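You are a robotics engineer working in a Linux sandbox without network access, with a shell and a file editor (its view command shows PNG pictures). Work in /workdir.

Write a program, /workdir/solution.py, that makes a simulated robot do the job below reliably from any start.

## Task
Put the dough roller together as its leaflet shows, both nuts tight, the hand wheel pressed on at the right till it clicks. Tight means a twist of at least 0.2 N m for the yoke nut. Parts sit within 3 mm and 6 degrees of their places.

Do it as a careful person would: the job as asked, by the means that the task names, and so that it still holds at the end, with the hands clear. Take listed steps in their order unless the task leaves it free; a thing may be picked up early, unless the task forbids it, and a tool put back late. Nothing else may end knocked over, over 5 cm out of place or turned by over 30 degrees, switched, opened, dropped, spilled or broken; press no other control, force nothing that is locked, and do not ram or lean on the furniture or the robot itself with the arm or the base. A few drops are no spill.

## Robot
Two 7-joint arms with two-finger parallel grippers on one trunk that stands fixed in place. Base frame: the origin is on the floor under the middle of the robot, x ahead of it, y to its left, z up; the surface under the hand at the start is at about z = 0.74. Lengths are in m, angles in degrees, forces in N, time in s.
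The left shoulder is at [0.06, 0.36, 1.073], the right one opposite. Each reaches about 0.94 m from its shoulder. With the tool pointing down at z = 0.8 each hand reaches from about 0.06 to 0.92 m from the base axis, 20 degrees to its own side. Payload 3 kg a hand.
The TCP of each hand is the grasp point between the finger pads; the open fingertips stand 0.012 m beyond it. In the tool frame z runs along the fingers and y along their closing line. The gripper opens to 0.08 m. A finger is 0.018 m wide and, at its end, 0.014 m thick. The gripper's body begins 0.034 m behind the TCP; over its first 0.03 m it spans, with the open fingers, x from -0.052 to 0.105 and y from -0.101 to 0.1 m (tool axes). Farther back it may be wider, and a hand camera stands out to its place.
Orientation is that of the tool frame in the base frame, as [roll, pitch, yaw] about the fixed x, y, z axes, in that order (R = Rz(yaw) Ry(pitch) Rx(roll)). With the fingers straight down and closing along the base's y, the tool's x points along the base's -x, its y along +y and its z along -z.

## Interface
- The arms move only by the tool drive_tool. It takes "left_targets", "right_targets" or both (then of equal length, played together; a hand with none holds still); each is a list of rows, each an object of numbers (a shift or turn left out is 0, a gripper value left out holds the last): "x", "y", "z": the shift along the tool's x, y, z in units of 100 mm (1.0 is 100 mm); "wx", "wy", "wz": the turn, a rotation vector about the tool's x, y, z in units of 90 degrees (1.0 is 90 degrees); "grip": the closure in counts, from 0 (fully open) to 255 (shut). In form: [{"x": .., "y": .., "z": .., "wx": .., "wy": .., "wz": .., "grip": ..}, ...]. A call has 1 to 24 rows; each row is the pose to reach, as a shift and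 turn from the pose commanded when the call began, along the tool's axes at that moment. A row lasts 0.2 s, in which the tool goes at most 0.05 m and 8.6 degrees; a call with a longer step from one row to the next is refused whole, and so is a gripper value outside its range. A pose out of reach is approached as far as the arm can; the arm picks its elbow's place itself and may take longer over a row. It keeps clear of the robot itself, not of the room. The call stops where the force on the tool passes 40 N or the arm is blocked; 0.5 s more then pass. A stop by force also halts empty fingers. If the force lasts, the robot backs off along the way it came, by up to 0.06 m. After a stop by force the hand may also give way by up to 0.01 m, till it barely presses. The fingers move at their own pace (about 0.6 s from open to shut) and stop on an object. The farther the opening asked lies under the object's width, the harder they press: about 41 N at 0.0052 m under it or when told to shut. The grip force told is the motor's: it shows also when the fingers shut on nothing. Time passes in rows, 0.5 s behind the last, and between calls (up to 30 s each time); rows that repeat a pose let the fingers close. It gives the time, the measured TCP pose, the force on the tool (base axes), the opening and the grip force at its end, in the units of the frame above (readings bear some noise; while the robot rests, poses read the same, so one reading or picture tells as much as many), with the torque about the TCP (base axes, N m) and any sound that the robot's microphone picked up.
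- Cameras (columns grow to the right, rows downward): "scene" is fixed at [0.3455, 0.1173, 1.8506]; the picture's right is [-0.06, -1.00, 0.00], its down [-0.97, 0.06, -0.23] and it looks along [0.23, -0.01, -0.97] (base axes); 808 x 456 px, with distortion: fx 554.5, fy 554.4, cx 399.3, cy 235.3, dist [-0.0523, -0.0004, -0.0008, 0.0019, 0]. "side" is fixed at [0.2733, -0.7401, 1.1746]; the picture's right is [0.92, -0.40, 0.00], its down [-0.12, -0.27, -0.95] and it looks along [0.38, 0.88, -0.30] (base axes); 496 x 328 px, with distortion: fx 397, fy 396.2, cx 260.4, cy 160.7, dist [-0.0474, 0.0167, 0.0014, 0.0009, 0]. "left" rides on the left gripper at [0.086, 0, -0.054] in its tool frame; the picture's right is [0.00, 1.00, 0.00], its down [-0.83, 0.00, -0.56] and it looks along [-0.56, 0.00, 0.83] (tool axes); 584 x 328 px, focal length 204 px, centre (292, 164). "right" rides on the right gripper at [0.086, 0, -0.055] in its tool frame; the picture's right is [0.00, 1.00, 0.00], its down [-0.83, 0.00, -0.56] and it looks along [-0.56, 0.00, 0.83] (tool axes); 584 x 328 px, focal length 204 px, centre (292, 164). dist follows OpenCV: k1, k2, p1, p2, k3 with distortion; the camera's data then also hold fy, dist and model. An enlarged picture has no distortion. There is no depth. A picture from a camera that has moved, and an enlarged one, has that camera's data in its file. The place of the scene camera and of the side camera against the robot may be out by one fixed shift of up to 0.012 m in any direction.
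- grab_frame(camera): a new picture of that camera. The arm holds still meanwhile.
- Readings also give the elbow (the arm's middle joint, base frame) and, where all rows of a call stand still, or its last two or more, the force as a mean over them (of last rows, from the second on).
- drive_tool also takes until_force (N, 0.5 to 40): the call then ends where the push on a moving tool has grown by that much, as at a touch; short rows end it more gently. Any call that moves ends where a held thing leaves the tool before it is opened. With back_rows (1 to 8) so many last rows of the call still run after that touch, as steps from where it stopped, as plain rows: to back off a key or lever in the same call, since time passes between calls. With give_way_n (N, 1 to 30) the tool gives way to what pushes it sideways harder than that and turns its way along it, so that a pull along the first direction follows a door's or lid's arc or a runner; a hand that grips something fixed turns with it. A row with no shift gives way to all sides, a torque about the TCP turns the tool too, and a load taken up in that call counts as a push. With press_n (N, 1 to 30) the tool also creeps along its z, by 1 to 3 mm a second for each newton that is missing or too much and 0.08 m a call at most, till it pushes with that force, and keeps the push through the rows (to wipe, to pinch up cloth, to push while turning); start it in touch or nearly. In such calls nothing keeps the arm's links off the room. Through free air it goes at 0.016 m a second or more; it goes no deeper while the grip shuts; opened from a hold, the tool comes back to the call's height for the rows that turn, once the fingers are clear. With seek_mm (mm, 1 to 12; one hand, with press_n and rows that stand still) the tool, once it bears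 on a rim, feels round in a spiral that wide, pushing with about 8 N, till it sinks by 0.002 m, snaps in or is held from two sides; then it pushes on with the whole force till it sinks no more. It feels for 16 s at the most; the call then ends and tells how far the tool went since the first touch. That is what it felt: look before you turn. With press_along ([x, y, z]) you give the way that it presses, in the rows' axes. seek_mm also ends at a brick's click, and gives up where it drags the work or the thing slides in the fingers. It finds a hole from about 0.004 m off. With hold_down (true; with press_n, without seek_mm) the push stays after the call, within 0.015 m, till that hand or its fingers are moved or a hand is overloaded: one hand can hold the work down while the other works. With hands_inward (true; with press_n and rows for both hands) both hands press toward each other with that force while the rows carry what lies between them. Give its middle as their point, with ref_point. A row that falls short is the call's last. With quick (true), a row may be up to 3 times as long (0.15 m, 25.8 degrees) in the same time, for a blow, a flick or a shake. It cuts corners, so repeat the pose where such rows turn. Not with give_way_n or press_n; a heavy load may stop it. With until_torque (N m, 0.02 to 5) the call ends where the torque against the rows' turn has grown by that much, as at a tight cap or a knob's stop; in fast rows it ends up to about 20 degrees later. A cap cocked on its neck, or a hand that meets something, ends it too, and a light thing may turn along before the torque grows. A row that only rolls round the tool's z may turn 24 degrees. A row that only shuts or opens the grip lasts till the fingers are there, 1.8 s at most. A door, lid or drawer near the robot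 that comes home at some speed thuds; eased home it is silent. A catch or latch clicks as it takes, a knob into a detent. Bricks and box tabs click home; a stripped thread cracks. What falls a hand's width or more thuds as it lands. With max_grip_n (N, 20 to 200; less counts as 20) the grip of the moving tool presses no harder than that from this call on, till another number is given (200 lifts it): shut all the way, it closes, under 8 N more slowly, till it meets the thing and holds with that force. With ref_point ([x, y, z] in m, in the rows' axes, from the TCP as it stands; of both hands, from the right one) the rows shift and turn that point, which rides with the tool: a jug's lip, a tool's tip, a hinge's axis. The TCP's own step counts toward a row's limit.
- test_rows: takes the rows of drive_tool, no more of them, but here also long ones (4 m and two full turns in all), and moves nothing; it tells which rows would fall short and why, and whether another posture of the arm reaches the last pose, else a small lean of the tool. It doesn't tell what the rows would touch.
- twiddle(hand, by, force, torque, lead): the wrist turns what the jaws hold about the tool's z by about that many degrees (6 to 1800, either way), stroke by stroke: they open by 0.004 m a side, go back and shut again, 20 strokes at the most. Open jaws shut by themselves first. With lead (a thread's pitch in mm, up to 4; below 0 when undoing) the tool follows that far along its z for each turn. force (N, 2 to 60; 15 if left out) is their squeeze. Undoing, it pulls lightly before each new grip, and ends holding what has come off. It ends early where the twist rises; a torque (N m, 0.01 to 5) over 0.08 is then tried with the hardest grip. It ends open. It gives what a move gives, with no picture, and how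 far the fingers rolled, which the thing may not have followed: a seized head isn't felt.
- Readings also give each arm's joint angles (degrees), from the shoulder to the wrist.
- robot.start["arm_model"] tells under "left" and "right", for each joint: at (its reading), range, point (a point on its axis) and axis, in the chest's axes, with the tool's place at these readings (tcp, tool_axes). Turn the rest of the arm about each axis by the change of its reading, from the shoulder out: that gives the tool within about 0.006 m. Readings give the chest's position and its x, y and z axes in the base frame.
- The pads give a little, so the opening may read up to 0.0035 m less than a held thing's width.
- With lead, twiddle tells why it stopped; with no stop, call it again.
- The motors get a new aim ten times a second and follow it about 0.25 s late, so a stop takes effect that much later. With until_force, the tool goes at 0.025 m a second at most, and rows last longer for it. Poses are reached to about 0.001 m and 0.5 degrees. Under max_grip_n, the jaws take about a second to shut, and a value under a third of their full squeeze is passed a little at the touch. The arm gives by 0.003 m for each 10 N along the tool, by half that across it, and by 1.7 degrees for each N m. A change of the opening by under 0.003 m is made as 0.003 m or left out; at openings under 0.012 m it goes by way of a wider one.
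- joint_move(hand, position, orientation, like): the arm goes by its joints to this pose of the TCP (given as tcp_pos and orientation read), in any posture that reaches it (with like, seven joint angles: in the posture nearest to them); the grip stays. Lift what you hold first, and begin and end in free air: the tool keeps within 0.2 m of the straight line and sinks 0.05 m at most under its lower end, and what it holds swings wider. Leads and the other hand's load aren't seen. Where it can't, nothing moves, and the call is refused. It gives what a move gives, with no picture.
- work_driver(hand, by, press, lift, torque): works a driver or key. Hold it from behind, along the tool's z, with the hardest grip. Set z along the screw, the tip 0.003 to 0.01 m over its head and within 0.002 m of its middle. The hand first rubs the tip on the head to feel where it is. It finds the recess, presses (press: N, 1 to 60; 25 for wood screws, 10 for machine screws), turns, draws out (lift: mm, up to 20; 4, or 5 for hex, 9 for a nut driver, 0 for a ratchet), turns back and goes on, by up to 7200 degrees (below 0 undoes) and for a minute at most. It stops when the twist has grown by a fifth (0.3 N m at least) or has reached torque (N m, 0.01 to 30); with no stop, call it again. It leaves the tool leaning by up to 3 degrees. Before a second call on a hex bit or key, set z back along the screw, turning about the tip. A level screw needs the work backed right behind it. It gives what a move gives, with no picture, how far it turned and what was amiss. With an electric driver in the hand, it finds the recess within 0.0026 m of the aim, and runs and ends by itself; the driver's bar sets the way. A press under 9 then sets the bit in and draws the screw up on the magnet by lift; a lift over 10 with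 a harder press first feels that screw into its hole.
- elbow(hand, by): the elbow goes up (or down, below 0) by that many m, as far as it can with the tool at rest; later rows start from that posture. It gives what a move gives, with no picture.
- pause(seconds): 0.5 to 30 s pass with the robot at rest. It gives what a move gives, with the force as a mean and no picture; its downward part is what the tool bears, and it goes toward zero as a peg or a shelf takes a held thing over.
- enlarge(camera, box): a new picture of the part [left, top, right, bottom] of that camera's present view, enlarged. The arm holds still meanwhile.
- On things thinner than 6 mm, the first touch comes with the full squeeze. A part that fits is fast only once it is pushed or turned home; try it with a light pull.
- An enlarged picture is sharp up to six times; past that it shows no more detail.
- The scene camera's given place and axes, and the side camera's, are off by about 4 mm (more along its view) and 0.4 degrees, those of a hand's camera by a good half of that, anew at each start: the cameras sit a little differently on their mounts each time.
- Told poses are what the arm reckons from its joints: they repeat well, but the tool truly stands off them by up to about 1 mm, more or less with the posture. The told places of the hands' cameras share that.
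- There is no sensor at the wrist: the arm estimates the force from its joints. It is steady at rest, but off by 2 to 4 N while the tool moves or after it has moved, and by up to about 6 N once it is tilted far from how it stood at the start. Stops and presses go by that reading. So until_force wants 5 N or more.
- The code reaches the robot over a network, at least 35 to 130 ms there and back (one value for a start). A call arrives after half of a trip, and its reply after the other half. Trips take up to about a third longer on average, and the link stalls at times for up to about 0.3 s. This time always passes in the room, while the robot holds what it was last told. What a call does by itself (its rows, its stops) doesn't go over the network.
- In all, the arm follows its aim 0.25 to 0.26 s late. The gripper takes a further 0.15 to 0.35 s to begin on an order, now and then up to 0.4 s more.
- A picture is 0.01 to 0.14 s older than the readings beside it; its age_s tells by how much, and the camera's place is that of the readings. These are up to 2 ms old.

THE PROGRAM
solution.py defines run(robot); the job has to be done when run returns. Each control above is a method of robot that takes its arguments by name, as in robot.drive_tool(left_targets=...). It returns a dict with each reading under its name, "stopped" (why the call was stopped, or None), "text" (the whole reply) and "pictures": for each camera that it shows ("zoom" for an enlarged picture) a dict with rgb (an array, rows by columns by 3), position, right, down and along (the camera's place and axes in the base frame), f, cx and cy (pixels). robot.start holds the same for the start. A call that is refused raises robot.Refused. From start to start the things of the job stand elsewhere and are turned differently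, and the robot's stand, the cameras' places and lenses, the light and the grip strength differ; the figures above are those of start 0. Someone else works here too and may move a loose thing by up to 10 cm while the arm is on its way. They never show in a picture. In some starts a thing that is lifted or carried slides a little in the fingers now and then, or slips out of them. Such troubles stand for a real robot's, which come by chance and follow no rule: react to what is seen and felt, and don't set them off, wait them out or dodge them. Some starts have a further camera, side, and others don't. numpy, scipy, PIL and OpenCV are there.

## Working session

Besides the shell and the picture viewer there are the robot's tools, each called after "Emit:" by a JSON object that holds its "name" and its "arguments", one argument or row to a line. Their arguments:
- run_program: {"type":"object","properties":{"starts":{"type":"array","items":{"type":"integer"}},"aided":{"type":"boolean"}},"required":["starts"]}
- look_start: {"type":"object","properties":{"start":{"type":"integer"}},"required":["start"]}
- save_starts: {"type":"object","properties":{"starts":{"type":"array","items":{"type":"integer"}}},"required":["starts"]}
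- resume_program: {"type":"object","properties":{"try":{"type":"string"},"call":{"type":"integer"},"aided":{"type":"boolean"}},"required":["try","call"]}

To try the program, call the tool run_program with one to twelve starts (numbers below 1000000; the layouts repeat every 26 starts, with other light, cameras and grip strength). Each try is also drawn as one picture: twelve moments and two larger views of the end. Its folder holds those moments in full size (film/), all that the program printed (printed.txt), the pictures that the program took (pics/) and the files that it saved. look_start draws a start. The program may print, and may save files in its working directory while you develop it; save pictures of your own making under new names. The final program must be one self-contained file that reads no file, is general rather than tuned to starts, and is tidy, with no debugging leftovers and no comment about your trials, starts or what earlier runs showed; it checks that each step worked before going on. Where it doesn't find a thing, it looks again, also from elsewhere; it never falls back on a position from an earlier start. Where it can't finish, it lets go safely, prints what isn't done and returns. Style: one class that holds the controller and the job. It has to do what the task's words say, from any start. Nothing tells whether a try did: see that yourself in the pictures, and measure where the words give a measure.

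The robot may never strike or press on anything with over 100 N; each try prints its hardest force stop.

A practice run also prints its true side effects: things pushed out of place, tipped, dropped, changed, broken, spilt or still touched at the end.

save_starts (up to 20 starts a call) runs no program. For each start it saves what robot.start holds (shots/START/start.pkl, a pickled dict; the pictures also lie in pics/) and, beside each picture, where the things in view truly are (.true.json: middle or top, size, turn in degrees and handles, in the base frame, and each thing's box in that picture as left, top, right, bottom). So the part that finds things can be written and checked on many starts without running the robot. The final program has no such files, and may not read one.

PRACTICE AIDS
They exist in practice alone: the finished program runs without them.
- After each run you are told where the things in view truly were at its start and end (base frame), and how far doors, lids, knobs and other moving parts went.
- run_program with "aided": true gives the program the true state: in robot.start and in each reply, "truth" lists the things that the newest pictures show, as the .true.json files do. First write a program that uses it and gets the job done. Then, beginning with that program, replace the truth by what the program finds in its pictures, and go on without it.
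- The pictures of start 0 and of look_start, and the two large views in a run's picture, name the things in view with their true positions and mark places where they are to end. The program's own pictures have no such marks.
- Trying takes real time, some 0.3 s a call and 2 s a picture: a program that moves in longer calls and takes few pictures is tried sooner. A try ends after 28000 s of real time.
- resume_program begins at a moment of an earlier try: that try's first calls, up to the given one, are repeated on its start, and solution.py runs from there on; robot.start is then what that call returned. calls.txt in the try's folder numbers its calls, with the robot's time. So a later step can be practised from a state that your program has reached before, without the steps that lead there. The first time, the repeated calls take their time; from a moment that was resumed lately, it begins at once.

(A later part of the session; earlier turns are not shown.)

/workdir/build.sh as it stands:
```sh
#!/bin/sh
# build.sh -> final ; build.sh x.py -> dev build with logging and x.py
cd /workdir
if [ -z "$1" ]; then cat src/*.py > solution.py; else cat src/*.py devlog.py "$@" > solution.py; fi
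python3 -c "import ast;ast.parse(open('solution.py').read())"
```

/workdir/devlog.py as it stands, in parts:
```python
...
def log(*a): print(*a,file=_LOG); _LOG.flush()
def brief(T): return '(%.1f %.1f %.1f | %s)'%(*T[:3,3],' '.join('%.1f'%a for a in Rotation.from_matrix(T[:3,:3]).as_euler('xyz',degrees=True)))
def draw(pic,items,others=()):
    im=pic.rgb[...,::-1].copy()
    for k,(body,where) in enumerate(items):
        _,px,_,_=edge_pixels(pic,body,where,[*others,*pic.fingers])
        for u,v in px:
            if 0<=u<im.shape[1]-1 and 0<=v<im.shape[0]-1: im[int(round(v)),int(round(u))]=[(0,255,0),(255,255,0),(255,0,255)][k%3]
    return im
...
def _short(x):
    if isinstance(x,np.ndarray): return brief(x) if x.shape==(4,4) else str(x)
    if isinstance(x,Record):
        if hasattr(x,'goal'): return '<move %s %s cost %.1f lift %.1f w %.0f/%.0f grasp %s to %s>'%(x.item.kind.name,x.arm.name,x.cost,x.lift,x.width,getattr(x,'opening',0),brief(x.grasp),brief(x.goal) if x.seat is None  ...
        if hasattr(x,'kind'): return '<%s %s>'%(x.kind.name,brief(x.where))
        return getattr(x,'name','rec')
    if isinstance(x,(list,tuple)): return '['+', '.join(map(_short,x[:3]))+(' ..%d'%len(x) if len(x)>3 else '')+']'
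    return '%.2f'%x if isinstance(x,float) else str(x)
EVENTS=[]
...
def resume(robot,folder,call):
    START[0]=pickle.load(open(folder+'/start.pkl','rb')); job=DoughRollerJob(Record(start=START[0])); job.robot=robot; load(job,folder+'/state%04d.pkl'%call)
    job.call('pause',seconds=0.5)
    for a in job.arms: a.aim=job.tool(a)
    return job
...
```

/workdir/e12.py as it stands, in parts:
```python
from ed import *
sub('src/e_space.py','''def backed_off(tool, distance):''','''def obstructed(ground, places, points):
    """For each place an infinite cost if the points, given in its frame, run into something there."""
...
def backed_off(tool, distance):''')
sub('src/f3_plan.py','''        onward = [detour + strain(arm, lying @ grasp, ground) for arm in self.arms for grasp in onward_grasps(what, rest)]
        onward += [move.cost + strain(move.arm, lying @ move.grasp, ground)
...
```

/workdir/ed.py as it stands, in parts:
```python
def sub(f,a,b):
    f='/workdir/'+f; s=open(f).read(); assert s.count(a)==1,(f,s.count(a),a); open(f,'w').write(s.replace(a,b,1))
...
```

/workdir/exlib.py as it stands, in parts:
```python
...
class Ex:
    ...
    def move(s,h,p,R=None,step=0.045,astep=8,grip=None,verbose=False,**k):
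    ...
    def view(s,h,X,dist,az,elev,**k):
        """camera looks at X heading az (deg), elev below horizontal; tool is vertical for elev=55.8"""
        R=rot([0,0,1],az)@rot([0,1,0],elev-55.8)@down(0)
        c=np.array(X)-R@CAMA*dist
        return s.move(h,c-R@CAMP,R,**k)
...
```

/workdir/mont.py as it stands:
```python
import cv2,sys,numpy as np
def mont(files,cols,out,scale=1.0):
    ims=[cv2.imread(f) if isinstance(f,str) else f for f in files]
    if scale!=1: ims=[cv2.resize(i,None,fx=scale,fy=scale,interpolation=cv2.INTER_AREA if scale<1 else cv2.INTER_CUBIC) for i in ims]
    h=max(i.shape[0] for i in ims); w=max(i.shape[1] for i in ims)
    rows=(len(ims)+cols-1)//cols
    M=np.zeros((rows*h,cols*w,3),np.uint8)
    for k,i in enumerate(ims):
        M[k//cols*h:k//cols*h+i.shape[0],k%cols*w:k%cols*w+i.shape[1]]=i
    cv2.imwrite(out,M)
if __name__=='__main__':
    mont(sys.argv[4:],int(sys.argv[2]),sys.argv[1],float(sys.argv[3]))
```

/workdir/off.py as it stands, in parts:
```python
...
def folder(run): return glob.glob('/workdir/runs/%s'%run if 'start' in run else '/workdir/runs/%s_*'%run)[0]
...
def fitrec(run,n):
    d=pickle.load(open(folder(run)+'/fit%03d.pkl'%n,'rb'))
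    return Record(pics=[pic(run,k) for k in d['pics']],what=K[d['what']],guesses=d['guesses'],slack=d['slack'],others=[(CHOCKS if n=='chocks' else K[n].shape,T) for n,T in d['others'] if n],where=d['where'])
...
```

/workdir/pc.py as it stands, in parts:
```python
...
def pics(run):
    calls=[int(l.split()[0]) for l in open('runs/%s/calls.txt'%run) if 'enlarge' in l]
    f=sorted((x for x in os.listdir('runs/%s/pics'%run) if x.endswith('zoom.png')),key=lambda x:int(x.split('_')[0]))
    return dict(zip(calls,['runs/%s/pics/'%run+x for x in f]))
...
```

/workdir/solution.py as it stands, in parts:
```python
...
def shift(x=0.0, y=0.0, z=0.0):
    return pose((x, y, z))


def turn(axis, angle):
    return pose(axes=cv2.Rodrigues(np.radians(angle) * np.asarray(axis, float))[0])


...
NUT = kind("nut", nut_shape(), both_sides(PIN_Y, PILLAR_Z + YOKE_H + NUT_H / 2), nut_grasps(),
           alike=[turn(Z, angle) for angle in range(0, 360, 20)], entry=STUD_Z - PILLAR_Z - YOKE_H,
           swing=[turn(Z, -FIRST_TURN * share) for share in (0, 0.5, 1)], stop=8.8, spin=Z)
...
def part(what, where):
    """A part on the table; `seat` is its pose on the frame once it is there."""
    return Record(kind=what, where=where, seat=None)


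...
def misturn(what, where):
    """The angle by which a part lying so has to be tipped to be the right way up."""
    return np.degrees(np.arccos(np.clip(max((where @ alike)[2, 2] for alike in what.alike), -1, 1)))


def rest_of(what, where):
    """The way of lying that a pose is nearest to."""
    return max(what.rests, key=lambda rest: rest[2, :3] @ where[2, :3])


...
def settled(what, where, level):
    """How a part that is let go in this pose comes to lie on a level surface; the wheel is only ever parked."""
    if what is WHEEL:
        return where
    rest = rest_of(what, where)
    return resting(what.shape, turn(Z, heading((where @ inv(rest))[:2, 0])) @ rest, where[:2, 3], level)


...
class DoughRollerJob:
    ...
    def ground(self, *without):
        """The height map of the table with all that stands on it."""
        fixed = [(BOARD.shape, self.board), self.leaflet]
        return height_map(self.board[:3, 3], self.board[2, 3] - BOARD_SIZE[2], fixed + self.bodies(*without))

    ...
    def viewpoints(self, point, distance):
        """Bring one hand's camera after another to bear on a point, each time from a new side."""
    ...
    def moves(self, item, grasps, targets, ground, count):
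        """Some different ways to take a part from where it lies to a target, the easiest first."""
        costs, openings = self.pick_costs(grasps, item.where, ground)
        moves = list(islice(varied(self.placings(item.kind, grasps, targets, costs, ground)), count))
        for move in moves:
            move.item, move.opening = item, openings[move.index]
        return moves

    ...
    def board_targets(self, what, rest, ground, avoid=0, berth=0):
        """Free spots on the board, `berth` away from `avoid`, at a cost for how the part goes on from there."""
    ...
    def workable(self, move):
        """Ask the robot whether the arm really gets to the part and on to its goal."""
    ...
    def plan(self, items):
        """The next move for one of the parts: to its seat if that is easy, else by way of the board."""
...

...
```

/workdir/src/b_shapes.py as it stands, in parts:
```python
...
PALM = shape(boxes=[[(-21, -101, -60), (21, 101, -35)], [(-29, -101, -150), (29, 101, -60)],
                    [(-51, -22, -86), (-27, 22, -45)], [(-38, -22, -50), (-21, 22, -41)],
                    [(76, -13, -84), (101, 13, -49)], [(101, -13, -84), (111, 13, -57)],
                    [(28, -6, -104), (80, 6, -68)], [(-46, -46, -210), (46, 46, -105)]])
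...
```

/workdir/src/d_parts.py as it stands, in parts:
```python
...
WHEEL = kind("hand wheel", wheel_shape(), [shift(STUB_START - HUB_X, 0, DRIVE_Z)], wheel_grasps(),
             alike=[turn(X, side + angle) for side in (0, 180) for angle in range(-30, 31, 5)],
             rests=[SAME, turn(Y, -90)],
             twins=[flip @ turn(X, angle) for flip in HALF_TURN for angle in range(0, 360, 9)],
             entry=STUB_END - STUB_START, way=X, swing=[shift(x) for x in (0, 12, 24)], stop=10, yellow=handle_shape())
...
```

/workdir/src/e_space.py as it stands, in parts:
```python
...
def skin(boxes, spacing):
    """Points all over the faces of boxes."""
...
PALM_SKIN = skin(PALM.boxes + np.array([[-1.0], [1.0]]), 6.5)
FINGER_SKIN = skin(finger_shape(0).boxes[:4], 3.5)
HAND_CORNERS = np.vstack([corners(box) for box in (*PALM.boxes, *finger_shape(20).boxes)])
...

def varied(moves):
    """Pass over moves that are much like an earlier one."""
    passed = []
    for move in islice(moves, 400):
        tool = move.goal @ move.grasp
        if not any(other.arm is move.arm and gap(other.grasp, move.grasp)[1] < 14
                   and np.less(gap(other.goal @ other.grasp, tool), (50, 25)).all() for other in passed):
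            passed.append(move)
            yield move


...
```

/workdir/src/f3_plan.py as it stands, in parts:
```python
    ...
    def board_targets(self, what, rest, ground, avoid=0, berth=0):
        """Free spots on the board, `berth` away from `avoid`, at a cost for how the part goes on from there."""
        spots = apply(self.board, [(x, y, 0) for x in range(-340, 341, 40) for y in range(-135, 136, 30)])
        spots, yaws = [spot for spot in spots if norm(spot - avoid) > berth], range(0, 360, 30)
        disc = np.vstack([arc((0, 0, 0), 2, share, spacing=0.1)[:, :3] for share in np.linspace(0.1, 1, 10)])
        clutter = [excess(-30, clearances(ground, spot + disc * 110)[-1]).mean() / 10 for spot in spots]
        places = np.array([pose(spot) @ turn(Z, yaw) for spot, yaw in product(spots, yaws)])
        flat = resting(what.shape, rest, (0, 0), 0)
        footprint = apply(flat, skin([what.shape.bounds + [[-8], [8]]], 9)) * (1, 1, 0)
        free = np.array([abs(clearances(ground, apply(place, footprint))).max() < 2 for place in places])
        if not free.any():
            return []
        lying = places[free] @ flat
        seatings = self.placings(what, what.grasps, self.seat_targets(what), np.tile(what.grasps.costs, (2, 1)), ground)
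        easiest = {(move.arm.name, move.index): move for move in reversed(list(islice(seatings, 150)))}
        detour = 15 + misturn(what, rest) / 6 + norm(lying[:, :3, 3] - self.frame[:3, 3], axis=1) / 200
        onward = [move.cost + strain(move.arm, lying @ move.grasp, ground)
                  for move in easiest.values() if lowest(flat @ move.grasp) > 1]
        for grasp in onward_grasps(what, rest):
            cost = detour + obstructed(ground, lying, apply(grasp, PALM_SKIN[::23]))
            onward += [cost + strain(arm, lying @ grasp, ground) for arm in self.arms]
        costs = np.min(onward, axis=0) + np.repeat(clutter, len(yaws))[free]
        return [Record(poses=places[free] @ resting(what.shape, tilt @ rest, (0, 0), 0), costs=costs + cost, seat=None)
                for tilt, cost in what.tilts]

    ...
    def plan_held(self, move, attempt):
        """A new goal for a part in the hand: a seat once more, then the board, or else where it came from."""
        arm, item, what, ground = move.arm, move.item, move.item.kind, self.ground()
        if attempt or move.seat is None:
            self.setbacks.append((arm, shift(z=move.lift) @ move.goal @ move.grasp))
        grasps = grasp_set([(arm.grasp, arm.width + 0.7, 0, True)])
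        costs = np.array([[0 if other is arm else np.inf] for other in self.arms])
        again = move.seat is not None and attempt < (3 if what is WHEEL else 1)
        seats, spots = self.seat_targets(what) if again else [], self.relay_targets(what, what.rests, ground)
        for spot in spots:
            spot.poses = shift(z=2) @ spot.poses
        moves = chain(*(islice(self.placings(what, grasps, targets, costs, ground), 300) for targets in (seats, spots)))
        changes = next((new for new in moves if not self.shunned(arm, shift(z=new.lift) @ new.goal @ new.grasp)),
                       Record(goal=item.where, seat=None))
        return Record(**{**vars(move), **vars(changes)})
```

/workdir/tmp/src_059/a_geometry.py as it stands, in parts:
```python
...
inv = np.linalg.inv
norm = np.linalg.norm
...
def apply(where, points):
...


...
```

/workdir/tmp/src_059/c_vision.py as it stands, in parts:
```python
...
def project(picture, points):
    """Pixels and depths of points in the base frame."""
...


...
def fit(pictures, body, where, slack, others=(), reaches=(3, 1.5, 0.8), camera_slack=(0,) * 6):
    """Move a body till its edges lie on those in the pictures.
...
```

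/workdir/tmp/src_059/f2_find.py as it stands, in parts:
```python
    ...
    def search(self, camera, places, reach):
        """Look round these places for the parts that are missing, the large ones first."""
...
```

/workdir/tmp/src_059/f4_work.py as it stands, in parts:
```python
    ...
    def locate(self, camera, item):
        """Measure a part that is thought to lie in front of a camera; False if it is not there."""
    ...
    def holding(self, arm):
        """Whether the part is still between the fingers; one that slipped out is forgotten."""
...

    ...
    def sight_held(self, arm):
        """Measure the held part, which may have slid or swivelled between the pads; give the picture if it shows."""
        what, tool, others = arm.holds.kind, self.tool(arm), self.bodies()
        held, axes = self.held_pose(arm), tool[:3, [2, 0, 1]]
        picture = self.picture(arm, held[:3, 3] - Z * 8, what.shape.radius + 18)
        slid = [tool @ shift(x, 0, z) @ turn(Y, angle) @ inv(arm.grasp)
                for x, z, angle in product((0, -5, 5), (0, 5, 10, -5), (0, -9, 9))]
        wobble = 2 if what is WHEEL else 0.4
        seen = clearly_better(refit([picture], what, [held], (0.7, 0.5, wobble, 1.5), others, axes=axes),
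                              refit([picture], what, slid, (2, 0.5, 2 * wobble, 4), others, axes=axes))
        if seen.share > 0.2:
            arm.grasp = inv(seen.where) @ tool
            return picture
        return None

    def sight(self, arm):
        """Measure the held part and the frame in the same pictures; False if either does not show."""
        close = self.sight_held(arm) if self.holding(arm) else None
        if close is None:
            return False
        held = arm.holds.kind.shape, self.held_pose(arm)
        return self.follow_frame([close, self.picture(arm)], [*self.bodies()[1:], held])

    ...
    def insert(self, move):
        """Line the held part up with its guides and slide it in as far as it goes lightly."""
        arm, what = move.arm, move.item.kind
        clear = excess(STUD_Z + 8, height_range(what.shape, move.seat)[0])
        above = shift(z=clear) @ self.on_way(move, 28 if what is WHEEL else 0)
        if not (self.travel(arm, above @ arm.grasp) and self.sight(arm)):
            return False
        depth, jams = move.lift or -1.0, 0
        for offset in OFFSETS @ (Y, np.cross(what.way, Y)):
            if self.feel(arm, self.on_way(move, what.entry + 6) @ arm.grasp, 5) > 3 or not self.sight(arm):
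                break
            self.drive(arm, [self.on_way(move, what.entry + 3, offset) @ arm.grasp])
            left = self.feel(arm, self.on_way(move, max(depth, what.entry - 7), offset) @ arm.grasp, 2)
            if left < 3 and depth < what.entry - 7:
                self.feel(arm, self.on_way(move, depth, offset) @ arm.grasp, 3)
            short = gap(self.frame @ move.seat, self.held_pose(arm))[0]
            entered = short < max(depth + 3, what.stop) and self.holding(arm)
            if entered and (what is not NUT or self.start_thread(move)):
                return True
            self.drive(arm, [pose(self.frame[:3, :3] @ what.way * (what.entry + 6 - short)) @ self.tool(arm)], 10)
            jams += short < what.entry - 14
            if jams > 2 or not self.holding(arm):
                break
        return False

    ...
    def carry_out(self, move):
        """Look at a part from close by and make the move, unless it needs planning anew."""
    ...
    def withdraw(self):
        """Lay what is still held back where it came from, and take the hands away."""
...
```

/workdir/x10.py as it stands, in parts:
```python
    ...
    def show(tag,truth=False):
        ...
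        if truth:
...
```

```bash
cd /workdir; export OMP_NUM_THREADS=1; cat > e13.py <<'E'
from ed import *
sub('src/f3_plan.py','apply(grasp, PALM_SKIN[::23])','apply(grasp, PALM_OUTLINE)')
sub('src/e_space.py','''FINGER_SKIN = skin''','''PALM_OUTLINE = skin(PALM.boxes, 30)
FINGER_SKIN = skin''')
sub('src/e_space.py','''def varied(moves):''','''def slid(move):
    """Whether the part has slid so far toward the fingertips that it had better be taken anew."""
    return (inv(move.arm.grasp) @ move.grasp)[2, 3] > 4.5


def varied(moves):''')
sub('src/f3_plan.py','attempt < (3 if what is WHEEL else 1)\n','attempt < (3 if what is WHEEL else 1) and not slid(move)\n')
sub('src/f4_work.py','''    def sight(self, arm):
        """Measure the held part and the frame in the same pictures; False if either does not show."""
        close = self.sight_held(arm) if self.holding(arm) else None
        if close is None:
''','''    def sight(self, move):
        """Measure the held part and the frame in the same pictures; False if either does not show or the grip is poor."""
        arm = move.arm
        close = self.sight_held(arm) if self.holding(arm) else None
        if close is None or slid(move):
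''')
sub('src/f4_work.py','and self.sight(arm)):','and self.sight(move)):')
sub('src/f4_work.py','or not self.sight(arm):','or not self.sight(move):')
E
python3 e13.py; python3 lint.py; cat x34.py; ls runs/058_start83/state*; grep -n "^> plan #" runs/058_start83/log.txt | cut -c1-110
```

```text
src/f4_work.py 113 122
unused ['__init__']
shadow sight_held {'slid'}
no doc: ['__init__']
2132 lines
def run(robot):
    START[0]=pickle.load(open('/workdir/shots/57/start.pkl','rb')); job=DoughRollerJob(Record(start=START[0])); job.robot=robot
    pickle.dump(START[0],open('start.pkl','wb')); _C[0]=430
    job.call('pause',seconds=0.5)
    for a in job.arms: a.aim=job.tool(a); job.grip(a,80)
    try:
        for a in job.arms: job.calibrate(a)
        job.find_board(); job.find_leaflet()
        job.frame=shift(467,415,752)@turn(Z,-96)
        for what in STEPS[:5]:
            for seat in what.seats: job.parts.append(Record(kind=what,where=job.frame@seat,seat=seat))
        job.find_frame(); job.align_scene()
        best=[]
        for arm in islice(job.viewpoints(apply(job.frame,(0,0,120)),250),1):
            p=job.picture(arm)
            best=[refit([p],NUT,[job.frame@s],(1,1,1.5,1.5),job.bodies()) for s in NUT.seats]
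        k=int(np.argmax([b.share for b in best])); print([b.share for b in best])
        job.parts.append(Record(kind=NUT,where=job.frame@NUT.seats[k],seat=NUT.seats[k]))
        job.find_parts(); print([_short(p) for p in job.loose()])
        for what in STEPS[5:]: job.mount(what)
        print('ok')
    except Exception: log(traceback.format_exc()); print(traceback.format_exc()[-600:])
    job.withdraw(); print(' '.join(EVENTS))
runs/058_start83/state0088.pkl
runs/058_start83/state0112.pkl
runs/058_start83/state0130.pkl
runs/058_start83/state0156.pkl
runs/058_start83/state0182.pkl
runs/058_start83/state0207.pkl
runs/058_start83/state0237.pkl
runs/058_start83/state0265.pkl
runs/058_start83/state0295.pkl
runs/058_start83/state0320.pkl
runs/058_start83/state0429.pkl
runs/058_start83/state0470.pkl
runs/058_start83/state0578.pkl
runs/058_start83/state0609.pkl
runs/058_start83/state0637.pkl
runs/058_start83/state0664.pkl
60:> plan #88 t96 [<bearing (586.5 535.6 762.9 | 0.0 0.0 108.7)>, <bearing (438.0 689.7 762.9 | 0.0 0.0 92.2)>
99:> plan #112 t126 [<bearing (586.5 535.6 762.9 | 0.0 0.0 108.7)>]
123:> plan #130 t155 [<bearing (309.1 757.7 763.2 | -0.1 0.0 160.9)>]
162:> plan #156 t186 [<drive roller (563.8 696.6 772.0 | 0.0 -0.4 -90.2)>]
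201:> plan #182 t226 [<spacer (280.9 515.8 770.2 | 0.0 0.0 125.1)>, <spacer (350.0 332.8 770.2 | 0.0 0.0 152.3
240:> plan #207 t257 [<spacer (350.0 332.8 770.2 | 0.0 0.0 152.3)>]
279:> plan #237 t298 [<pressure roller (494.3 694.8 771.9 | 0.0 0.0 90.1)>]
318:> plan #265 t338 [<yoke (377.5 48.3 757.9 | 0.0 0.0 38.2)>, <yoke (335.2 451.6 757.9 | 0.0 0.0 163.6)>]
357:> plan #295 t376 [<yoke (335.2 451.6 757.9 | 0.0 0.0 163.6)>]
396:> plan #320 t408 [<nut (439.6 280.7 758.9 | 0.0 0.0 0.0)>, <nut (457.9 187.4 758.9 | 0.0 0.0 0.0)>]
525:> plan #429 t648 [<nut (439.6 280.7 758.9 | 0.0 0.0 0.0)>]
555:> plan #470 t678 [<nut (386.9 264.6 758.9 | 0.0 0.0 0.0)>]
685:> plan #578 t918 [<chute (342.1 660.4 758.9 | 0.0 0.0 98.9)>, <chute (326.1 169.8 758.9 | 0.0 0.0 77.7)>]
715:> plan #609 t944 [<chute (326.1 169.8 758.9 | 0.0 0.0 77.7)>, <chute (388.0 617.8 758.9 | 0.0 0.0 98.8)>]
754:> plan #637 t982 [<chute (326.1 169.8 758.9 | 0.0 0.0 77.7)>]
793:> plan #664 t1017 [<hand wheel (545.7 82.3 791.5 | 0.0 0.0 -90.0)>]
```

```bash
cd /workdir; export OMP_NUM_THREADS=1; python3 - <<'E'
from ed import *
sub('src/f4_work.py','"""Measure the held part and the frame in the same pictures; False if either does not show or the grip is poor."""','"""Measure the held part and the frame together; False if either does not show or the part has slid."""')
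sub('src/f4_work.py','''        slid = [tool @ shift(x, 0, z) @ turn(Y, angle) @ inv(arm.grasp)
                for x''','''        moved = [tool @ shift(x, 0, z) @ turn(Y, angle) @ inv(arm.grasp)
                 for x''')
sub('src/f4_work.py','what, slid, (2,','what, moved, (2,')
E
cat > x35.py <<'E'
def look(job,item,tag,n=2):
    for arm in islice(job.viewpoints(item.where[:3,3],130),n):
        ok=job.locate(arm,item); print(tag,_C[0],ok,brief(item.where),item.where[2,:3].round(2))
def run(robot):
    job=resume(robot,'/workdir/runs/058_start83',88)
    try:
        for item in [p for p in job.parts if p.kind is NUT]:
            for rest,nxt in ((NUT.rests[2],NUT.rests[1]),(NUT.rests[1],None)):
                g=job.ground(item); up=rest_of(NUT,item.where)
                if up is rest or up is NUT.rests[1]: continue
                ms=job.moves(item,NUT.grasps,job.board_targets(NUT,rest,g),g,30)
                T=job.board_targets(NUT,nxt,g) if nxt is not None else None
                m=next(m for m in ms if (nxt is None or job.moves(part(NUT,settled(NUT,m.goal,job.board[2,3])),NUT.grasps,T,g,1)) and job.workable(m))
                print(_short(m),job.carry_out(m)); look(job,item,'after')
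            for k in range(5):
                if misturn(NUT,item.where)<30: break
                m=job.plan([item]); print(_short(m),job.carry_out(m),brief(item.where))
            look(job,item,'end',1)
    except Exception: log(traceback.format_exc()); print(traceback.format_exc()[-600:])
    job.withdraw(); print(' '.join(EVENTS))
E
python3 lint.py; ./build.sh x35.py
```

```text
unused ['__init__']
no doc: ['__init__']
2132 lines
```

Emit:
{"name": "resume_program", "arguments": {
  "try": "058_start83",
  "call": 88
}}

```text
start 83: the program ran to its end; ended at 105 s after 4 calls; force stops 0; side effects: none; picture: runs/061_start83/film.png
truly, at the start (base frame, m): roller frame middle [0.475, 0.42, 0.818], turned -90.0 degrees; drive roller middle [0.565, 0.686, 0.772], turned 0.0 degrees; pressure roller middle [0.495, 0.695, 0.772], turned 0.0 degrees; bronze bearing middle [0.587, 0.535, 0.763], turned 109.0 degrees; blue spacer middle [0.282, 0.516, 0.77], turned -55.0 degrees; roller yoke middle [0.336, 0.452, 0.758], turned 164.0 degrees; dough chute middle [0.343, 0.661, 0.759], turned 99.0 degrees; bronze bearing middle [0.439, 0.69, 0.763], turned -88.0 degrees; blue spacer middle [0.351, 0.333, 0.77], turned 152.0 degrees; roller yoke middle [0.378, 0.05, 0.758], turned -142.0 degrees; dough chute middle [0.327, 0.171, 0.759], turned -102.0 degrees; yoke nut middle [0.44, 0.281, 0.759], turned -11.0 degrees; yoke nut middle [0.458, 0.188, 0.759], turned 59.0 degrees; hand wheel middle [0.546, 0.074, 0.792], turned 180.0 degrees; roast peanut dish middle [0.752, 0.241, 1.389], turned -90.0 degrees; dough roller board middle [0.445, 0.42, 0.755], turned -90.0 degrees
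truly, at the end (base frame, m): roller frame middle [0.475, 0.42, 0.818], turned -90.0 degrees; drive roller middle [0.565, 0.686, 0.772], turned 0.0 degrees; pressure roller middle [0.495, 0.695, 0.772], turned 0.0 degrees; bronze bearing middle [0.587, 0.535, 0.763], turned 109.0 degrees; blue spacer middle [0.282, 0.516, 0.77], turned -55.0 degrees; roller yoke middle [0.336, 0.452, 0.758], turned 164.0 degrees; dough chute middle [0.343, 0.661, 0.759], turned 99.0 degrees; bronze bearing middle [0.439, 0.69, 0.763], turned -88.0 degrees; blue spacer middle [0.351, 0.333, 0.77], turned 152.0 degrees; roller yoke middle [0.378, 0.05, 0.758], turned -142.0 degrees; dough chute middle [0.327, 0.171, 0.759], turned -102.0 degrees; yoke nut middle [0.44, 0.281, 0.759], turned -11.0 degrees; yoke nut middle [0.458, 0.188, 0.759], turned 59.0 degrees; hand wheel middle [0.546, 0.074, 0.792], turned 180.0 degrees; dough roller board middle [0.445, 0.42, 0.755], turned -90.0 degrees
Traceback (most recent call last):
  File "solution.py", line 2246, in run
    m=next(m for m in ms if (nxt is None or job.moves(part(NUT,settled(NUT,m.goal,job.board[2,3])),NUT.grasps,T,g,1)) and job.workable(m))
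StopIteration
```

```bash
cd /workdir; export OMP_NUM_THREADS=1; cat > x35.py <<'E'
def look(job,item,tag,n=2):
    for arm in islice(job.viewpoints(item.where[:3,3],130),n):
        ok=job.locate(arm,item); print(tag,_C[0],ok,brief(item.where),item.where[2,:3].round(2))
def run(robot):
    job=resume(robot,'/workdir/runs/058_start83',88); F=turn(X,180)
    try:
        for item in [p for p in job.parts if p.kind is NUT]:
            for k in range(4):
                if misturn(NUT,item.where)>150: break
                item.where=item.where@F; m=job.plan([item]); item.where=item.where@F
                if m.item is item: m.grasp=F@m.grasp; m.goal=m.goal@F
                print(_short(m),job.carry_out(m)); look(job,item,'after')
            for k in range(5):
                if misturn(NUT,item.where)<30: break
                m=job.plan([item]); print(_short(m),job.carry_out(m),brief(item.where))
            look(job,item,'end',1)
    except Exception: log(traceback.format_exc()); print(traceback.format_exc()[-600:])
    job.withdraw(); print(' '.join(EVENTS))
E
./build.sh x35.py
```

```text
(no output)
```

Emit:
{"name": "resume_program", "arguments": {
  "try": "058_start83",
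  "call": 88
}}

```text
start 83: the program ran to its end; ended at 414 s after 196 calls; force stops 0; side effects: none; picture: runs/062_start83/film.png
truly, at the start (base frame, m): roller frame middle [0.475, 0.42, 0.818], turned -90.0 degrees; drive roller middle [0.565, 0.686, 0.772], turned 0.0 degrees; pressure roller middle [0.495, 0.695, 0.772], turned 0.0 degrees; bronze bearing middle [0.587, 0.535, 0.763], turned 109.0 degrees; blue spacer middle [0.282, 0.516, 0.77], turned -55.0 degrees; roller yoke middle [0.336, 0.452, 0.758], turned 164.0 degrees; dough chute middle [0.343, 0.661, 0.759], turned 99.0 degrees; bronze bearing middle [0.439, 0.69, 0.763], turned -88.0 degrees; blue spacer middle [0.351, 0.333, 0.77], turned 152.0 degrees; roller yoke middle [0.378, 0.05, 0.758], turned -142.0 degrees; dough chute middle [0.327, 0.171, 0.759], turned -102.0 degrees; yoke nut middle [0.44, 0.281, 0.759], turned -11.0 degrees; yoke nut middle [0.458, 0.188, 0.759], turned 59.0 degrees; hand wheel middle [0.546, 0.074, 0.792], turned 180.0 degrees; roast peanut dish middle [0.752, 0.241, 1.389], turned -90.0 degrees; dough roller board middle [0.445, 0.42, 0.755], turned -90.0 degrees
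truly, at the end (base frame, m): roller frame middle [0.475, 0.42, 0.818], turned -90.0 degrees; drive roller middle [0.565, 0.686, 0.772], turned 0.0 degrees; pressure roller middle [0.495, 0.695, 0.772], turned 0.0 degrees; bronze bearing middle [0.587, 0.535, 0.763], turned 109.0 degrees; blue spacer middle [0.282, 0.516, 0.77], turned -55.0 degrees; roller yoke middle [0.336, 0.452, 0.758], turned 164.0 degrees; dough chute middle [0.343, 0.661, 0.759], turned 99.0 degrees; bronze bearing middle [0.439, 0.69, 0.763], turned -88.0 degrees; blue spacer middle [0.335, 0.385, 0.77], turned 151.0 degrees; roller yoke middle [0.378, 0.05, 0.758], turned -142.0 degrees; dough chute middle [0.327, 0.171, 0.759], turned -102.0 degrees; yoke nut middle [0.311, 0.277, 0.765], turned -31.0 degrees; yoke nut middle [0.458, 0.188, 0.759], turned 59.0 degrees; hand wheel middle [0.546, 0.074, 0.792], turned 180.0 degrees; dough roller board middle [0.445, 0.42, 0.755], turned -90.0 degrees
<move nut left cost 48.3 lift 0.0 w 28/44 grasp (0.6 -1.0 9.5 | 180.0 -22.5 120.0) to (399.1 158.3 758.9 | -0.0 0.0 120.0)> True
after 120 True (399.2 156.0 759.3 | 0.1 -0.1 119.9) [0. 0. 1.]
after 128 True (398.4 156.9 759.5 | 0.0 -0.0 119.9) [0. 0. 1.]
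<move nut right cost 38.0 lift 0.0 w 28/44 grasp (-1.5 0.0 9.5 | -180.0 30.0 -180.0) to (399.1 158.3 766.9 | -0.0 75.0 180.0)> True
after 156 True (395.7 156.0 765.6 | -3.8 90.0 176.2) [-1. -0.  0.]
after 163 True (395.8 156.5 766.0 | -178.9 89.9 0.4) [-1. -0. -0.]
<move nut left cost 4.9 lift 0.0 w 28/44 grasp (-3.0 -0.0 -9.5 | -0.0 60.0 0.0) to (429.5 758.2 759.9 | 180.0 7.5 -90.0)> True
after 201 True (431.0 758.9 759.9 | 180.0 0.1 -90.0) [-0.  0. -1.]
after 207 True (430.7 758.1 759.9 | 179.9 -0.0 -90.0) [ 0.  0. -1.]
<move nut left cost 36.0 lift 0.0 w 28/44 grasp (-1.9 -0.0 -9.5 | 0.0 -37.5 180.0) to (309.2 278.3 765.9 | -60.0 90.0 0.0)> True (311.3 277.3 766.0 | -179.5 90.0 -119.6)
Traceback (most recent call last):
  File "solution.py", line 2248, in run
    m=job.plan([item]); print(_short(m),job.carry_out(m),brief(item.where))
                                        ~~~~~~~~~~~~~^^^
  File "solution.py", line 2060, in carry_out
    arm, item = move.arm, move.item
                ^^^^^^^^
AttributeError: 'NoneType' object has no attribute 'arm'

plan#280
```

```bash
cd /workdir; export OMP_NUM_THREADS=1; grep -v "^ *fit\|^ *rec" runs/062_start83/log.txt | cut -c1-175 | tail -42; ls runs/062_start83/film
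```

```text
   ! 250 test_rows left  left hand would fall short: row 4, 5, 6, 7, 8, 9, 10, 11, 12, 13, 14, 15, 16, 17, 18 (row 4: the arm would meet the robot's body; short by 0.001 m and
   ! 251 test_rows left  left hand would fall short: row 4, 5, 6, 7, 8, 9, 10, 11, 12, 13, 14, 15, 16, 17, 18 (row 4: the arm would meet the robot's body; short by 0.001 m and
   ! 252 test_rows left  left hand would fall short: row 4, 5, 6, 7, 8, 9, 10, 11, 12, 13, 14, 15, 16, 17, 18 (row 4: the arm would meet the robot's body; short by 0.001 m and
   ! 253 test_rows left  left hand would fall short: row 4, 5, 6, 7, 8, 9, 10, 11, 12, 13, 14, 15, 16, 17 (row 4: the arm would meet the robot's body; short by 0.001 m and 4.0
   ! 254 test_rows left  left hand would fall short: row 4, 5, 6, 7, 8, 9, 10, 11, 12, 13, 14, 15, 16, 17, 18 (row 4: the arm would meet the robot's body; short by 0.001 m and
   ! 255 test_rows left  left hand would fall short: row 4, 5, 6, 7, 8, 9, 10, 11, 12, 13, 14, 15, 16, 17, 18, 19, 20, 21, 22, 23 (row 4: the arm would meet the robot's body; 
   ! 256 test_rows left  left hand would fall short: row 4, 5, 6, 7, 8, 9, 10, 11, 12, 13, 14, 15, 16, 17, 18 (row 4: the arm would meet the robot's body; short by 0.001 m and
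   ! 257 test_rows left  left hand would fall short: row 4, 5, 6, 7, 8, 9, 10, 11, 12, 13, 14, 15, 16, 17, 18 (row 4: the arm would meet the robot's body; short by 0.001 m and
   ! 258 test_rows left  left hand would fall short: row 4, 5, 6, 7, 8, 9, 10, 11, 12, 13, 14, 15, 16, 17, 18 (row 4: the arm would meet the robot's body; short by 0.001 m and
   ! 259 test_rows left  left hand would fall short: row 4, 5, 6, 7, 8, 9, 10, 11, 12, 13, 14, 15, 16, 17 (row 4: the arm would meet the robot's body; short by 0.001 m and 4.0
   ! 260 test_rows left  left hand would fall short: row 4, 5, 6, 7, 8, 9, 10, 11, 12, 13, 14, 15, 16, 17, 18 (row 4: the arm would meet the robot's body; short by 0.001 m and
   ! 261 test_rows left  left hand would fall short: row 4, 5, 6, 7, 8, 9, 10, 11, 12, 13, 14, 15, 16, 17, 18, 19, 20, 21, 22, 23 (row 4: the arm would meet the robot's body; 
   ! 262 test_rows left  left hand would fall short: row 4, 5, 6, 7, 8, 9, 10, 11, 12, 13, 14, 15, 16, 17, 18 (row 4: the arm would meet the robot's body; short by 0.001 m and
   ! 263 test_rows left  left hand would fall short: row 4, 5, 6, 7, 8, 9, 10, 11, 12, 13, 14, 15, 16, 17, 18 (row 4: the arm would meet the robot's body; short by 0.001 m and
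   ! 264 test_rows left  left hand would fall short: row 4, 5, 6, 7, 8, 9, 10, 11, 12, 13, 14, 15, 16, 17, 18 (row 4: the arm would meet the robot's body; short by 0.001 m and
   ! 265 test_rows left  left hand would fall short: row 4, 5, 6, 7, 8, 9, 10, 11, 12, 13, 14, 15, 16, 17 (row 4: the arm would meet the robot's body; short by 0.001 m and 4.0
   ! 266 test_rows left  left hand would fall short: row 4, 5, 6, 7, 8, 9, 10, 11, 12, 13, 14, 15, 16, 17, 18 (row 4: the arm would meet the robot's body; short by 0.001 m and
   ! 267 test_rows left  left hand would fall short: row 4, 5, 6, 7, 8, 9, 10, 11, 12, 13, 14, 15, 16, 17, 18, 19, 20, 21, 22, 23 (row 4: the arm would meet the robot's body; 
   ! 268 test_rows left  left hand would fall short: row 4, 5, 6, 7, 8, 9, 10, 11, 12, 13, 14, 15, 16, 17, 18 (row 4: the arm would meet the robot's body; short by 0.001 m and
   ! 269 test_rows left  left hand would fall short: row 4, 5, 6, 7, 8, 9, 10, 11, 12, 13, 14, 15, 16, 17, 18 (row 4: the arm would meet the robot's body; short by 0.001 m and
   ! 270 test_rows left  left hand would fall short: row 4, 5, 6, 7, 8, 9, 10, 11, 12, 13, 14, 15, 16, 17, 18 (row 4: the arm would meet the robot's body; short by 0.001 m and
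   ! 271 test_rows left  left hand would fall short: row 4, 5, 6, 7, 8, 9, 10, 11, 12, 13, 14, 15, 16, 17 (row 4: the arm would meet the robot's body; short by 0.001 m and 4.0
   ! 272 test_rows left  left hand would fall short: row 4, 5, 6, 7, 8, 9, 10, 11, 12, 13, 14, 15, 16, 17, 18 (row 4: the arm would meet the robot's body; short by 0.001 m and
   ! 273 test_rows left  left hand would fall short: row 4, 5, 6, 7, 8, 9, 10, 11, 12, 13, 14, 15, 16, 17, 18, 19, 20, 21, 22, 23 (row 4: the arm would meet the robot's body; 
   ! 274 test_rows left  left hand would fall short: row 4, 5, 6, 7, 8, 9, 10, 11, 12, 13, 14, 15, 16, 17, 18 (row 4: the arm would meet the robot's body; short by 0.001 m and
   ! 275 test_rows left  left hand would fall short: row 4, 5, 6, 7, 8, 9, 10, 11, 12, 13, 14, 15, 16, 17, 18 (row 4: the arm would meet the robot's body; short by 0.001 m and
   ! 276 test_rows left  left hand would fall short: row 4, 5, 6, 7, 8, 9, 10, 11, 12, 13, 14, 15, 16, 17, 18 (row 4: the arm would meet the robot's body; short by 0.001 m and
   ! 277 test_rows left  left hand would fall short: row 4, 5, 6, 7, 8, 9, 10, 11, 12, 13, 14, 15, 16, 17 (row 4: the arm would meet the robot's body; short by 0.001 m and 4.0
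   ! 278 test_rows left  left hand would fall short: row 4, 5, 6, 7, 8, 9, 10, 11, 12, 13, 14, 15, 16, 17, 18 (row 4: the arm would meet the robot's body; short by 0.001 m and
   ! 279 test_rows left  left hand would fall short: row 4, 5, 6, 7, 8, 9, 10, 11, 12, 13, 14, 15, 16, 17, 18, 19, 20, 21, 22, 23 (row 4: the arm would meet the robot's body; 
   ! 280 test_rows left  left hand would fall short: row 4, 5, 6, 7, 8, 9, 10, 11, 12, 13, 14, 15, 16, 17, 18 (row 4: the arm would meet the robot's body; short by 0.001 m and
< plan None cpu 61.7
Traceback (most recent call last):
  File "solution.py", line 2248, in run
    m=job.plan([item]); print(_short(m),job.carry_out(m),brief(item.where))
                                        ~~~~~~~~~~~~~^^^
  File "solution.py", line 2060, in carry_out
    arm, item = move.arm, move.item
                ^^^^^^^^
AttributeError: 'NoneType' object has no attribute 'arm'

> withdraw #280 t338
00_96s.png
01_109s.png
02_132s.png
03_149s.png
04_168s.png
05_189s.png
06_225s.png
07_252s.png
08_281s.png
09_315s.png
10_385s.png
11_414s.png
```

View /workdir/runs/062_start83/film.png

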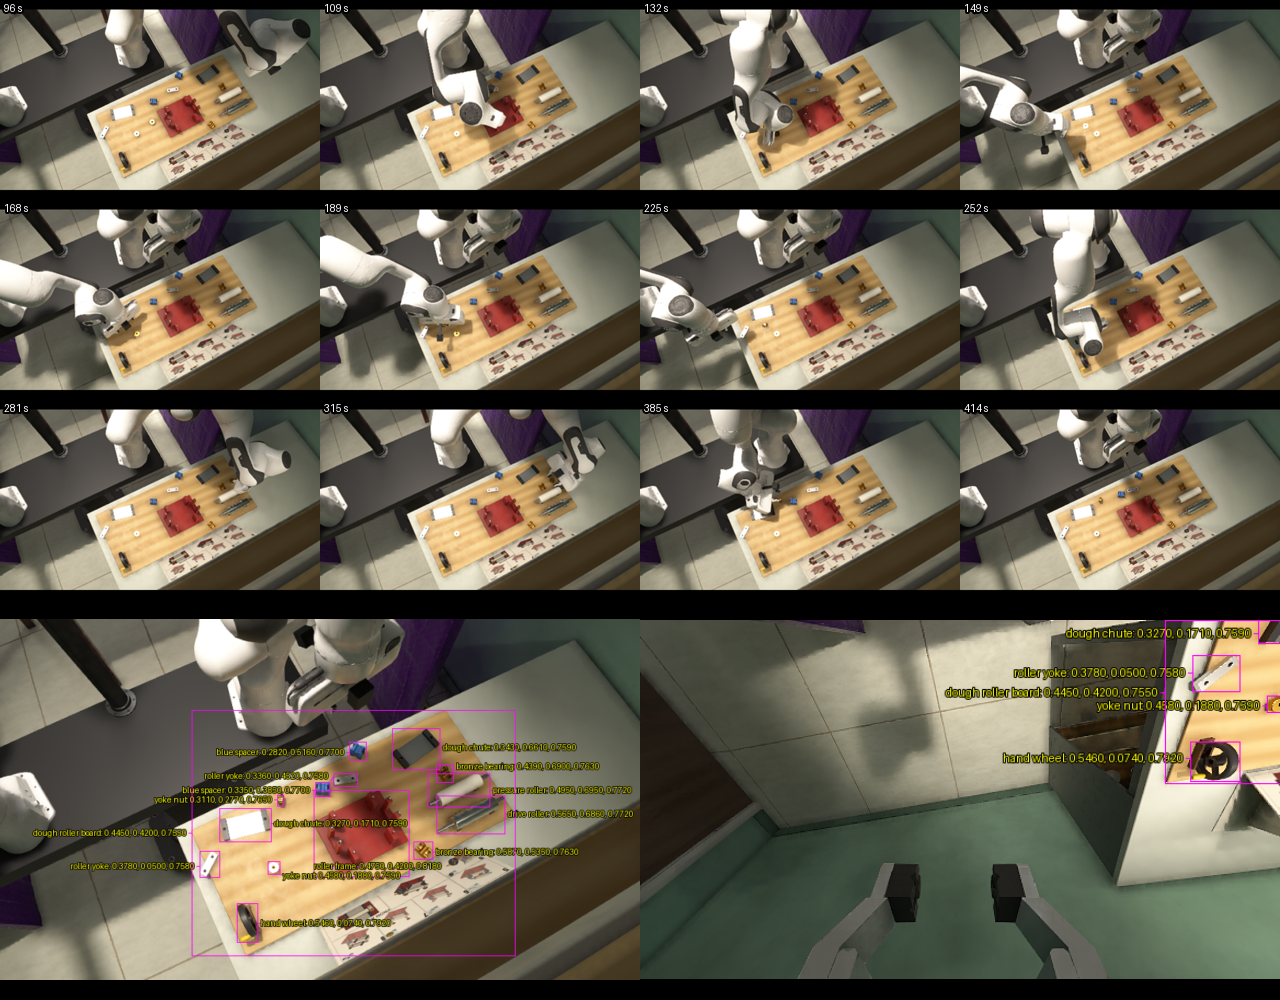

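```bash
cd /workdir; export OMP_NUM_THREADS=1; grep -v "^ *fit\|^ *rec" runs/062_start83/log.txt | awk '!/test_rows/ || !n++' | cut -c1-260 | tail -28; tail -8 runs/062_start83/calls.txt; grep -A3 "> withdraw" runs/062_start83/log.txt | cut -c1-400
```

```text
> plan #207 t292 [<nut (430.7 758.1 759.9 | 179.9 -0.0 -90.0)>]
< plan <move nut left cost 36.0 lift 0.0 w 28/44 grasp (-1.9 -0.0 -9.5 | 0.0 -37.5 180.0) to (309.2 278.3 765.9 | -60.0 90.0 0.0)> cpu 3.5
   . 211  (424.1 770.0 812.3 | -179.9 -0.1 -60.0) F [2.1, -0.1, 0.4] T [0.11, 0.21, -0.14] w 44.0 
> locate #216 t310 left <nut (430.7 758.1 759.9 | 179.9 -0.0 -90.0)>
> take #217 t310
   . 219 9 (431.2 759.6 769.1 | -179.9 37.5 90.2) F [2.5, -0.3, 1.2] T [0.22, 0.13, -0.12] w 44.0 
   feel left 0.6 [-0.21 -0.44  0.33] wrist err [-4.  1. -1.] [-6. -3.  2.] bend 69 str 579 Q left [-59.5, 43.9, 6.5, 100.4, 18.1, 68.2, -155.0]
   . 220  (431.1 759.6 769.2 | -179.9 37.5 90.3) F [2.7, -0.2, 1.2] T [0.21, 0.15, -0.13] w 26.3 
   . 221 16 (431.1 759.6 799.3 | -179.9 37.5 90.3) F [0.4, 1.1, 0.3] T [0.18, 0.03, -0.08] w 26.3 
   feel left 0.1 [ 0.   0.  -0.1] wrist err [-3.  2. -1.] [-5. -2.  2.] bend 72 str 574 Q left [-59.8, 40.3, 6.7, 101.5, 18.0, 70.5, -154.3]
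> set_down #221 t319
   . 229 7 (305.7 270.7 767.0 | 179.8 -52.0 60.1) F [1.6, 1.7, 1.5] T [0.01, 0.03, -0.18] w 26.3 
   feel left 1.6 [ 0.11 -0.93 -1.26] wrist err [-0. -0. -0.] [ 0. -0.  0.] bend 52 str 285 Q left [41.7, 18.4, 2.1, 161.1, -76.2, 52.8, -0.3]
   . 230  (305.7 270.6 767.0 | 179.8 -52.0 60.1) F [1.1, 2.8, -1.9] T [-0.04, 0.01, -0.2] w 32.2 
 > locate #231 t338 left <nut (310.1 278.4 765.9 | -60.0 90.0 0.0)>
> plan #232 t338 [<nut (311.3 277.3 766.0 | -179.5 90.0 -119.6)>]
   ! 233 test_rows left  left hand would fall short: row 4, 5, 6, 7, 8, 9, 10, 11, 12, 13, 14, 15, 16, 17, 18 (row 4: the arm would meet the robot's body; short by 0.001 m and 4.0 degrees; another posture of the arm reaches t
< plan None cpu 61.7
Traceback (most recent call last):
  File "solution.py", line 2248, in run
    m=job.plan([item]); print(_short(m),job.carry_out(m),brief(item.where))
                                        ~~~~~~~~~~~~~^^^
  File "solution.py", line 2060, in carry_out
    arm, item = move.arm, move.item
                ^^^^^^^^
AttributeError: 'NoneType' object has no attribute 'arm'

> withdraw #280 t338
277 401.6 s test_rows
278 401.8 s test_rows
279 402.1 s test_rows
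280 402.3 s test_rows
281 409.5 s drive_tool
282 411.7 s drive_tool
283 413.1 s joint_move
284 414.3 s drive_tool
> withdraw #280 t338
```

```bash
cd /workdir; export OMP_NUM_THREADS=1; grep -n "plan #429" -A12 runs/058_start83/log.txt | cut -c1-150 | grep -v "^.*fit" | head -8; cat > t53.py <<'E'
from off import *
import re
run='062_start83'; recs={}
for l in open(folder(run)+'/log.txt'):
    m=re.search(r'fit(\d+) p(\d+) nut',l)
    if m: recs[int(m.group(2))]=int(m.group(1))
print(recs)
ims=[]
for c in (120,156,163,201,207,216):
    r=fitrec(run,recs[c]); p=r.pics[0]; px=project(p,r.where[:3,3])[0].astype(int); h=int(22*p.f/norm(p.view[:3,3]-r.where[:3,3]))
    for im in (p.rgb[...,::-1],draw(p,[(NUT.shape,r.where)])):
        ims.append(cv2.resize(im[max(px[1]-h,0):px[1]+h,max(px[0]-h,0):px[0]+h],(320,320),interpolation=cv2.INTER_CUBIC))
mont(ims,4,'v/m.png')
E
python3 t53.py
```

```text
525:> plan #429 t648 [<nut (439.6 280.7 758.9 | 0.0 0.0 0.0)>]
526-< plan <move nut right cost 6.7 lift 0.0 w 28/44 grasp (0.3 -1.6 7.8 | 180.0 12.0 -80.0) to (579.1 198.1 758.9 | 0.0 0.0 -60.0)> cpu 1.9
527-   . 435  (328.7 -416.9 1173.2 | -180.0 -0.1 168.1) F [-1.6, -2.1, -0.6] T [-0.07, -0.13, 0.13] w 44.0 
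528-> locate #440 t666 right <nut (439.6 280.7 758.9 | 0.0 0.0 0.0)>
531-   rec185 p441 nut 0.07/-14 (443.0 296.2 763.2 | -14.3 -1.4 0.5)
532-< locate FAILED cpu 0.5
533-> review #441 t666
534- > find_frame #441 t666
{97: 2, 107: 5, 111: 7, 120: 10, 128: 13, 137: 16, 147: 19, 151: 21, 156: 24, 163: 27, 179: 30, 190: 33, 194: 35, 201: 38, 207: 41, 217: 44, 228: 47, 232: 49}Traceback (most recent call last):
  File "/workdir/t53.py", line 10, in <module>
    r=fitrec(run,recs[c]); p=r.pics[0]; px=project(p,r.where[:3,3])[0].astype(int); h=int(22*p.f/norm(p.view[:3,3]-r.where[:3,3]))
                 ~~~~^^^
KeyError: 216
```

View /workdir/v/m.png

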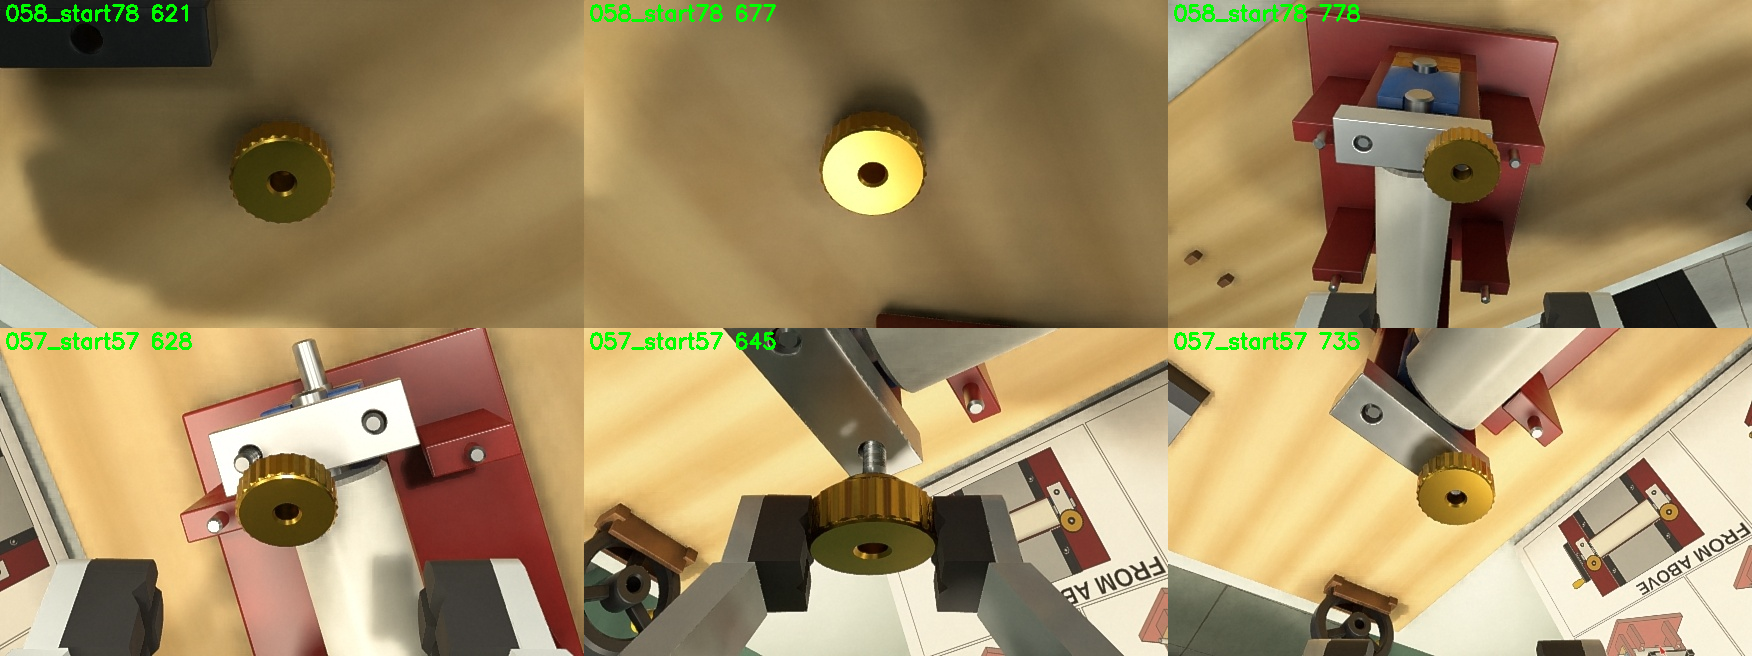

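```bash
cd /workdir; export OMP_NUM_THREADS=1; sed -i 's/201,207,216/201,207,217/' t53.py; python3 t53.py >/dev/null
```

```text
(no output)
```

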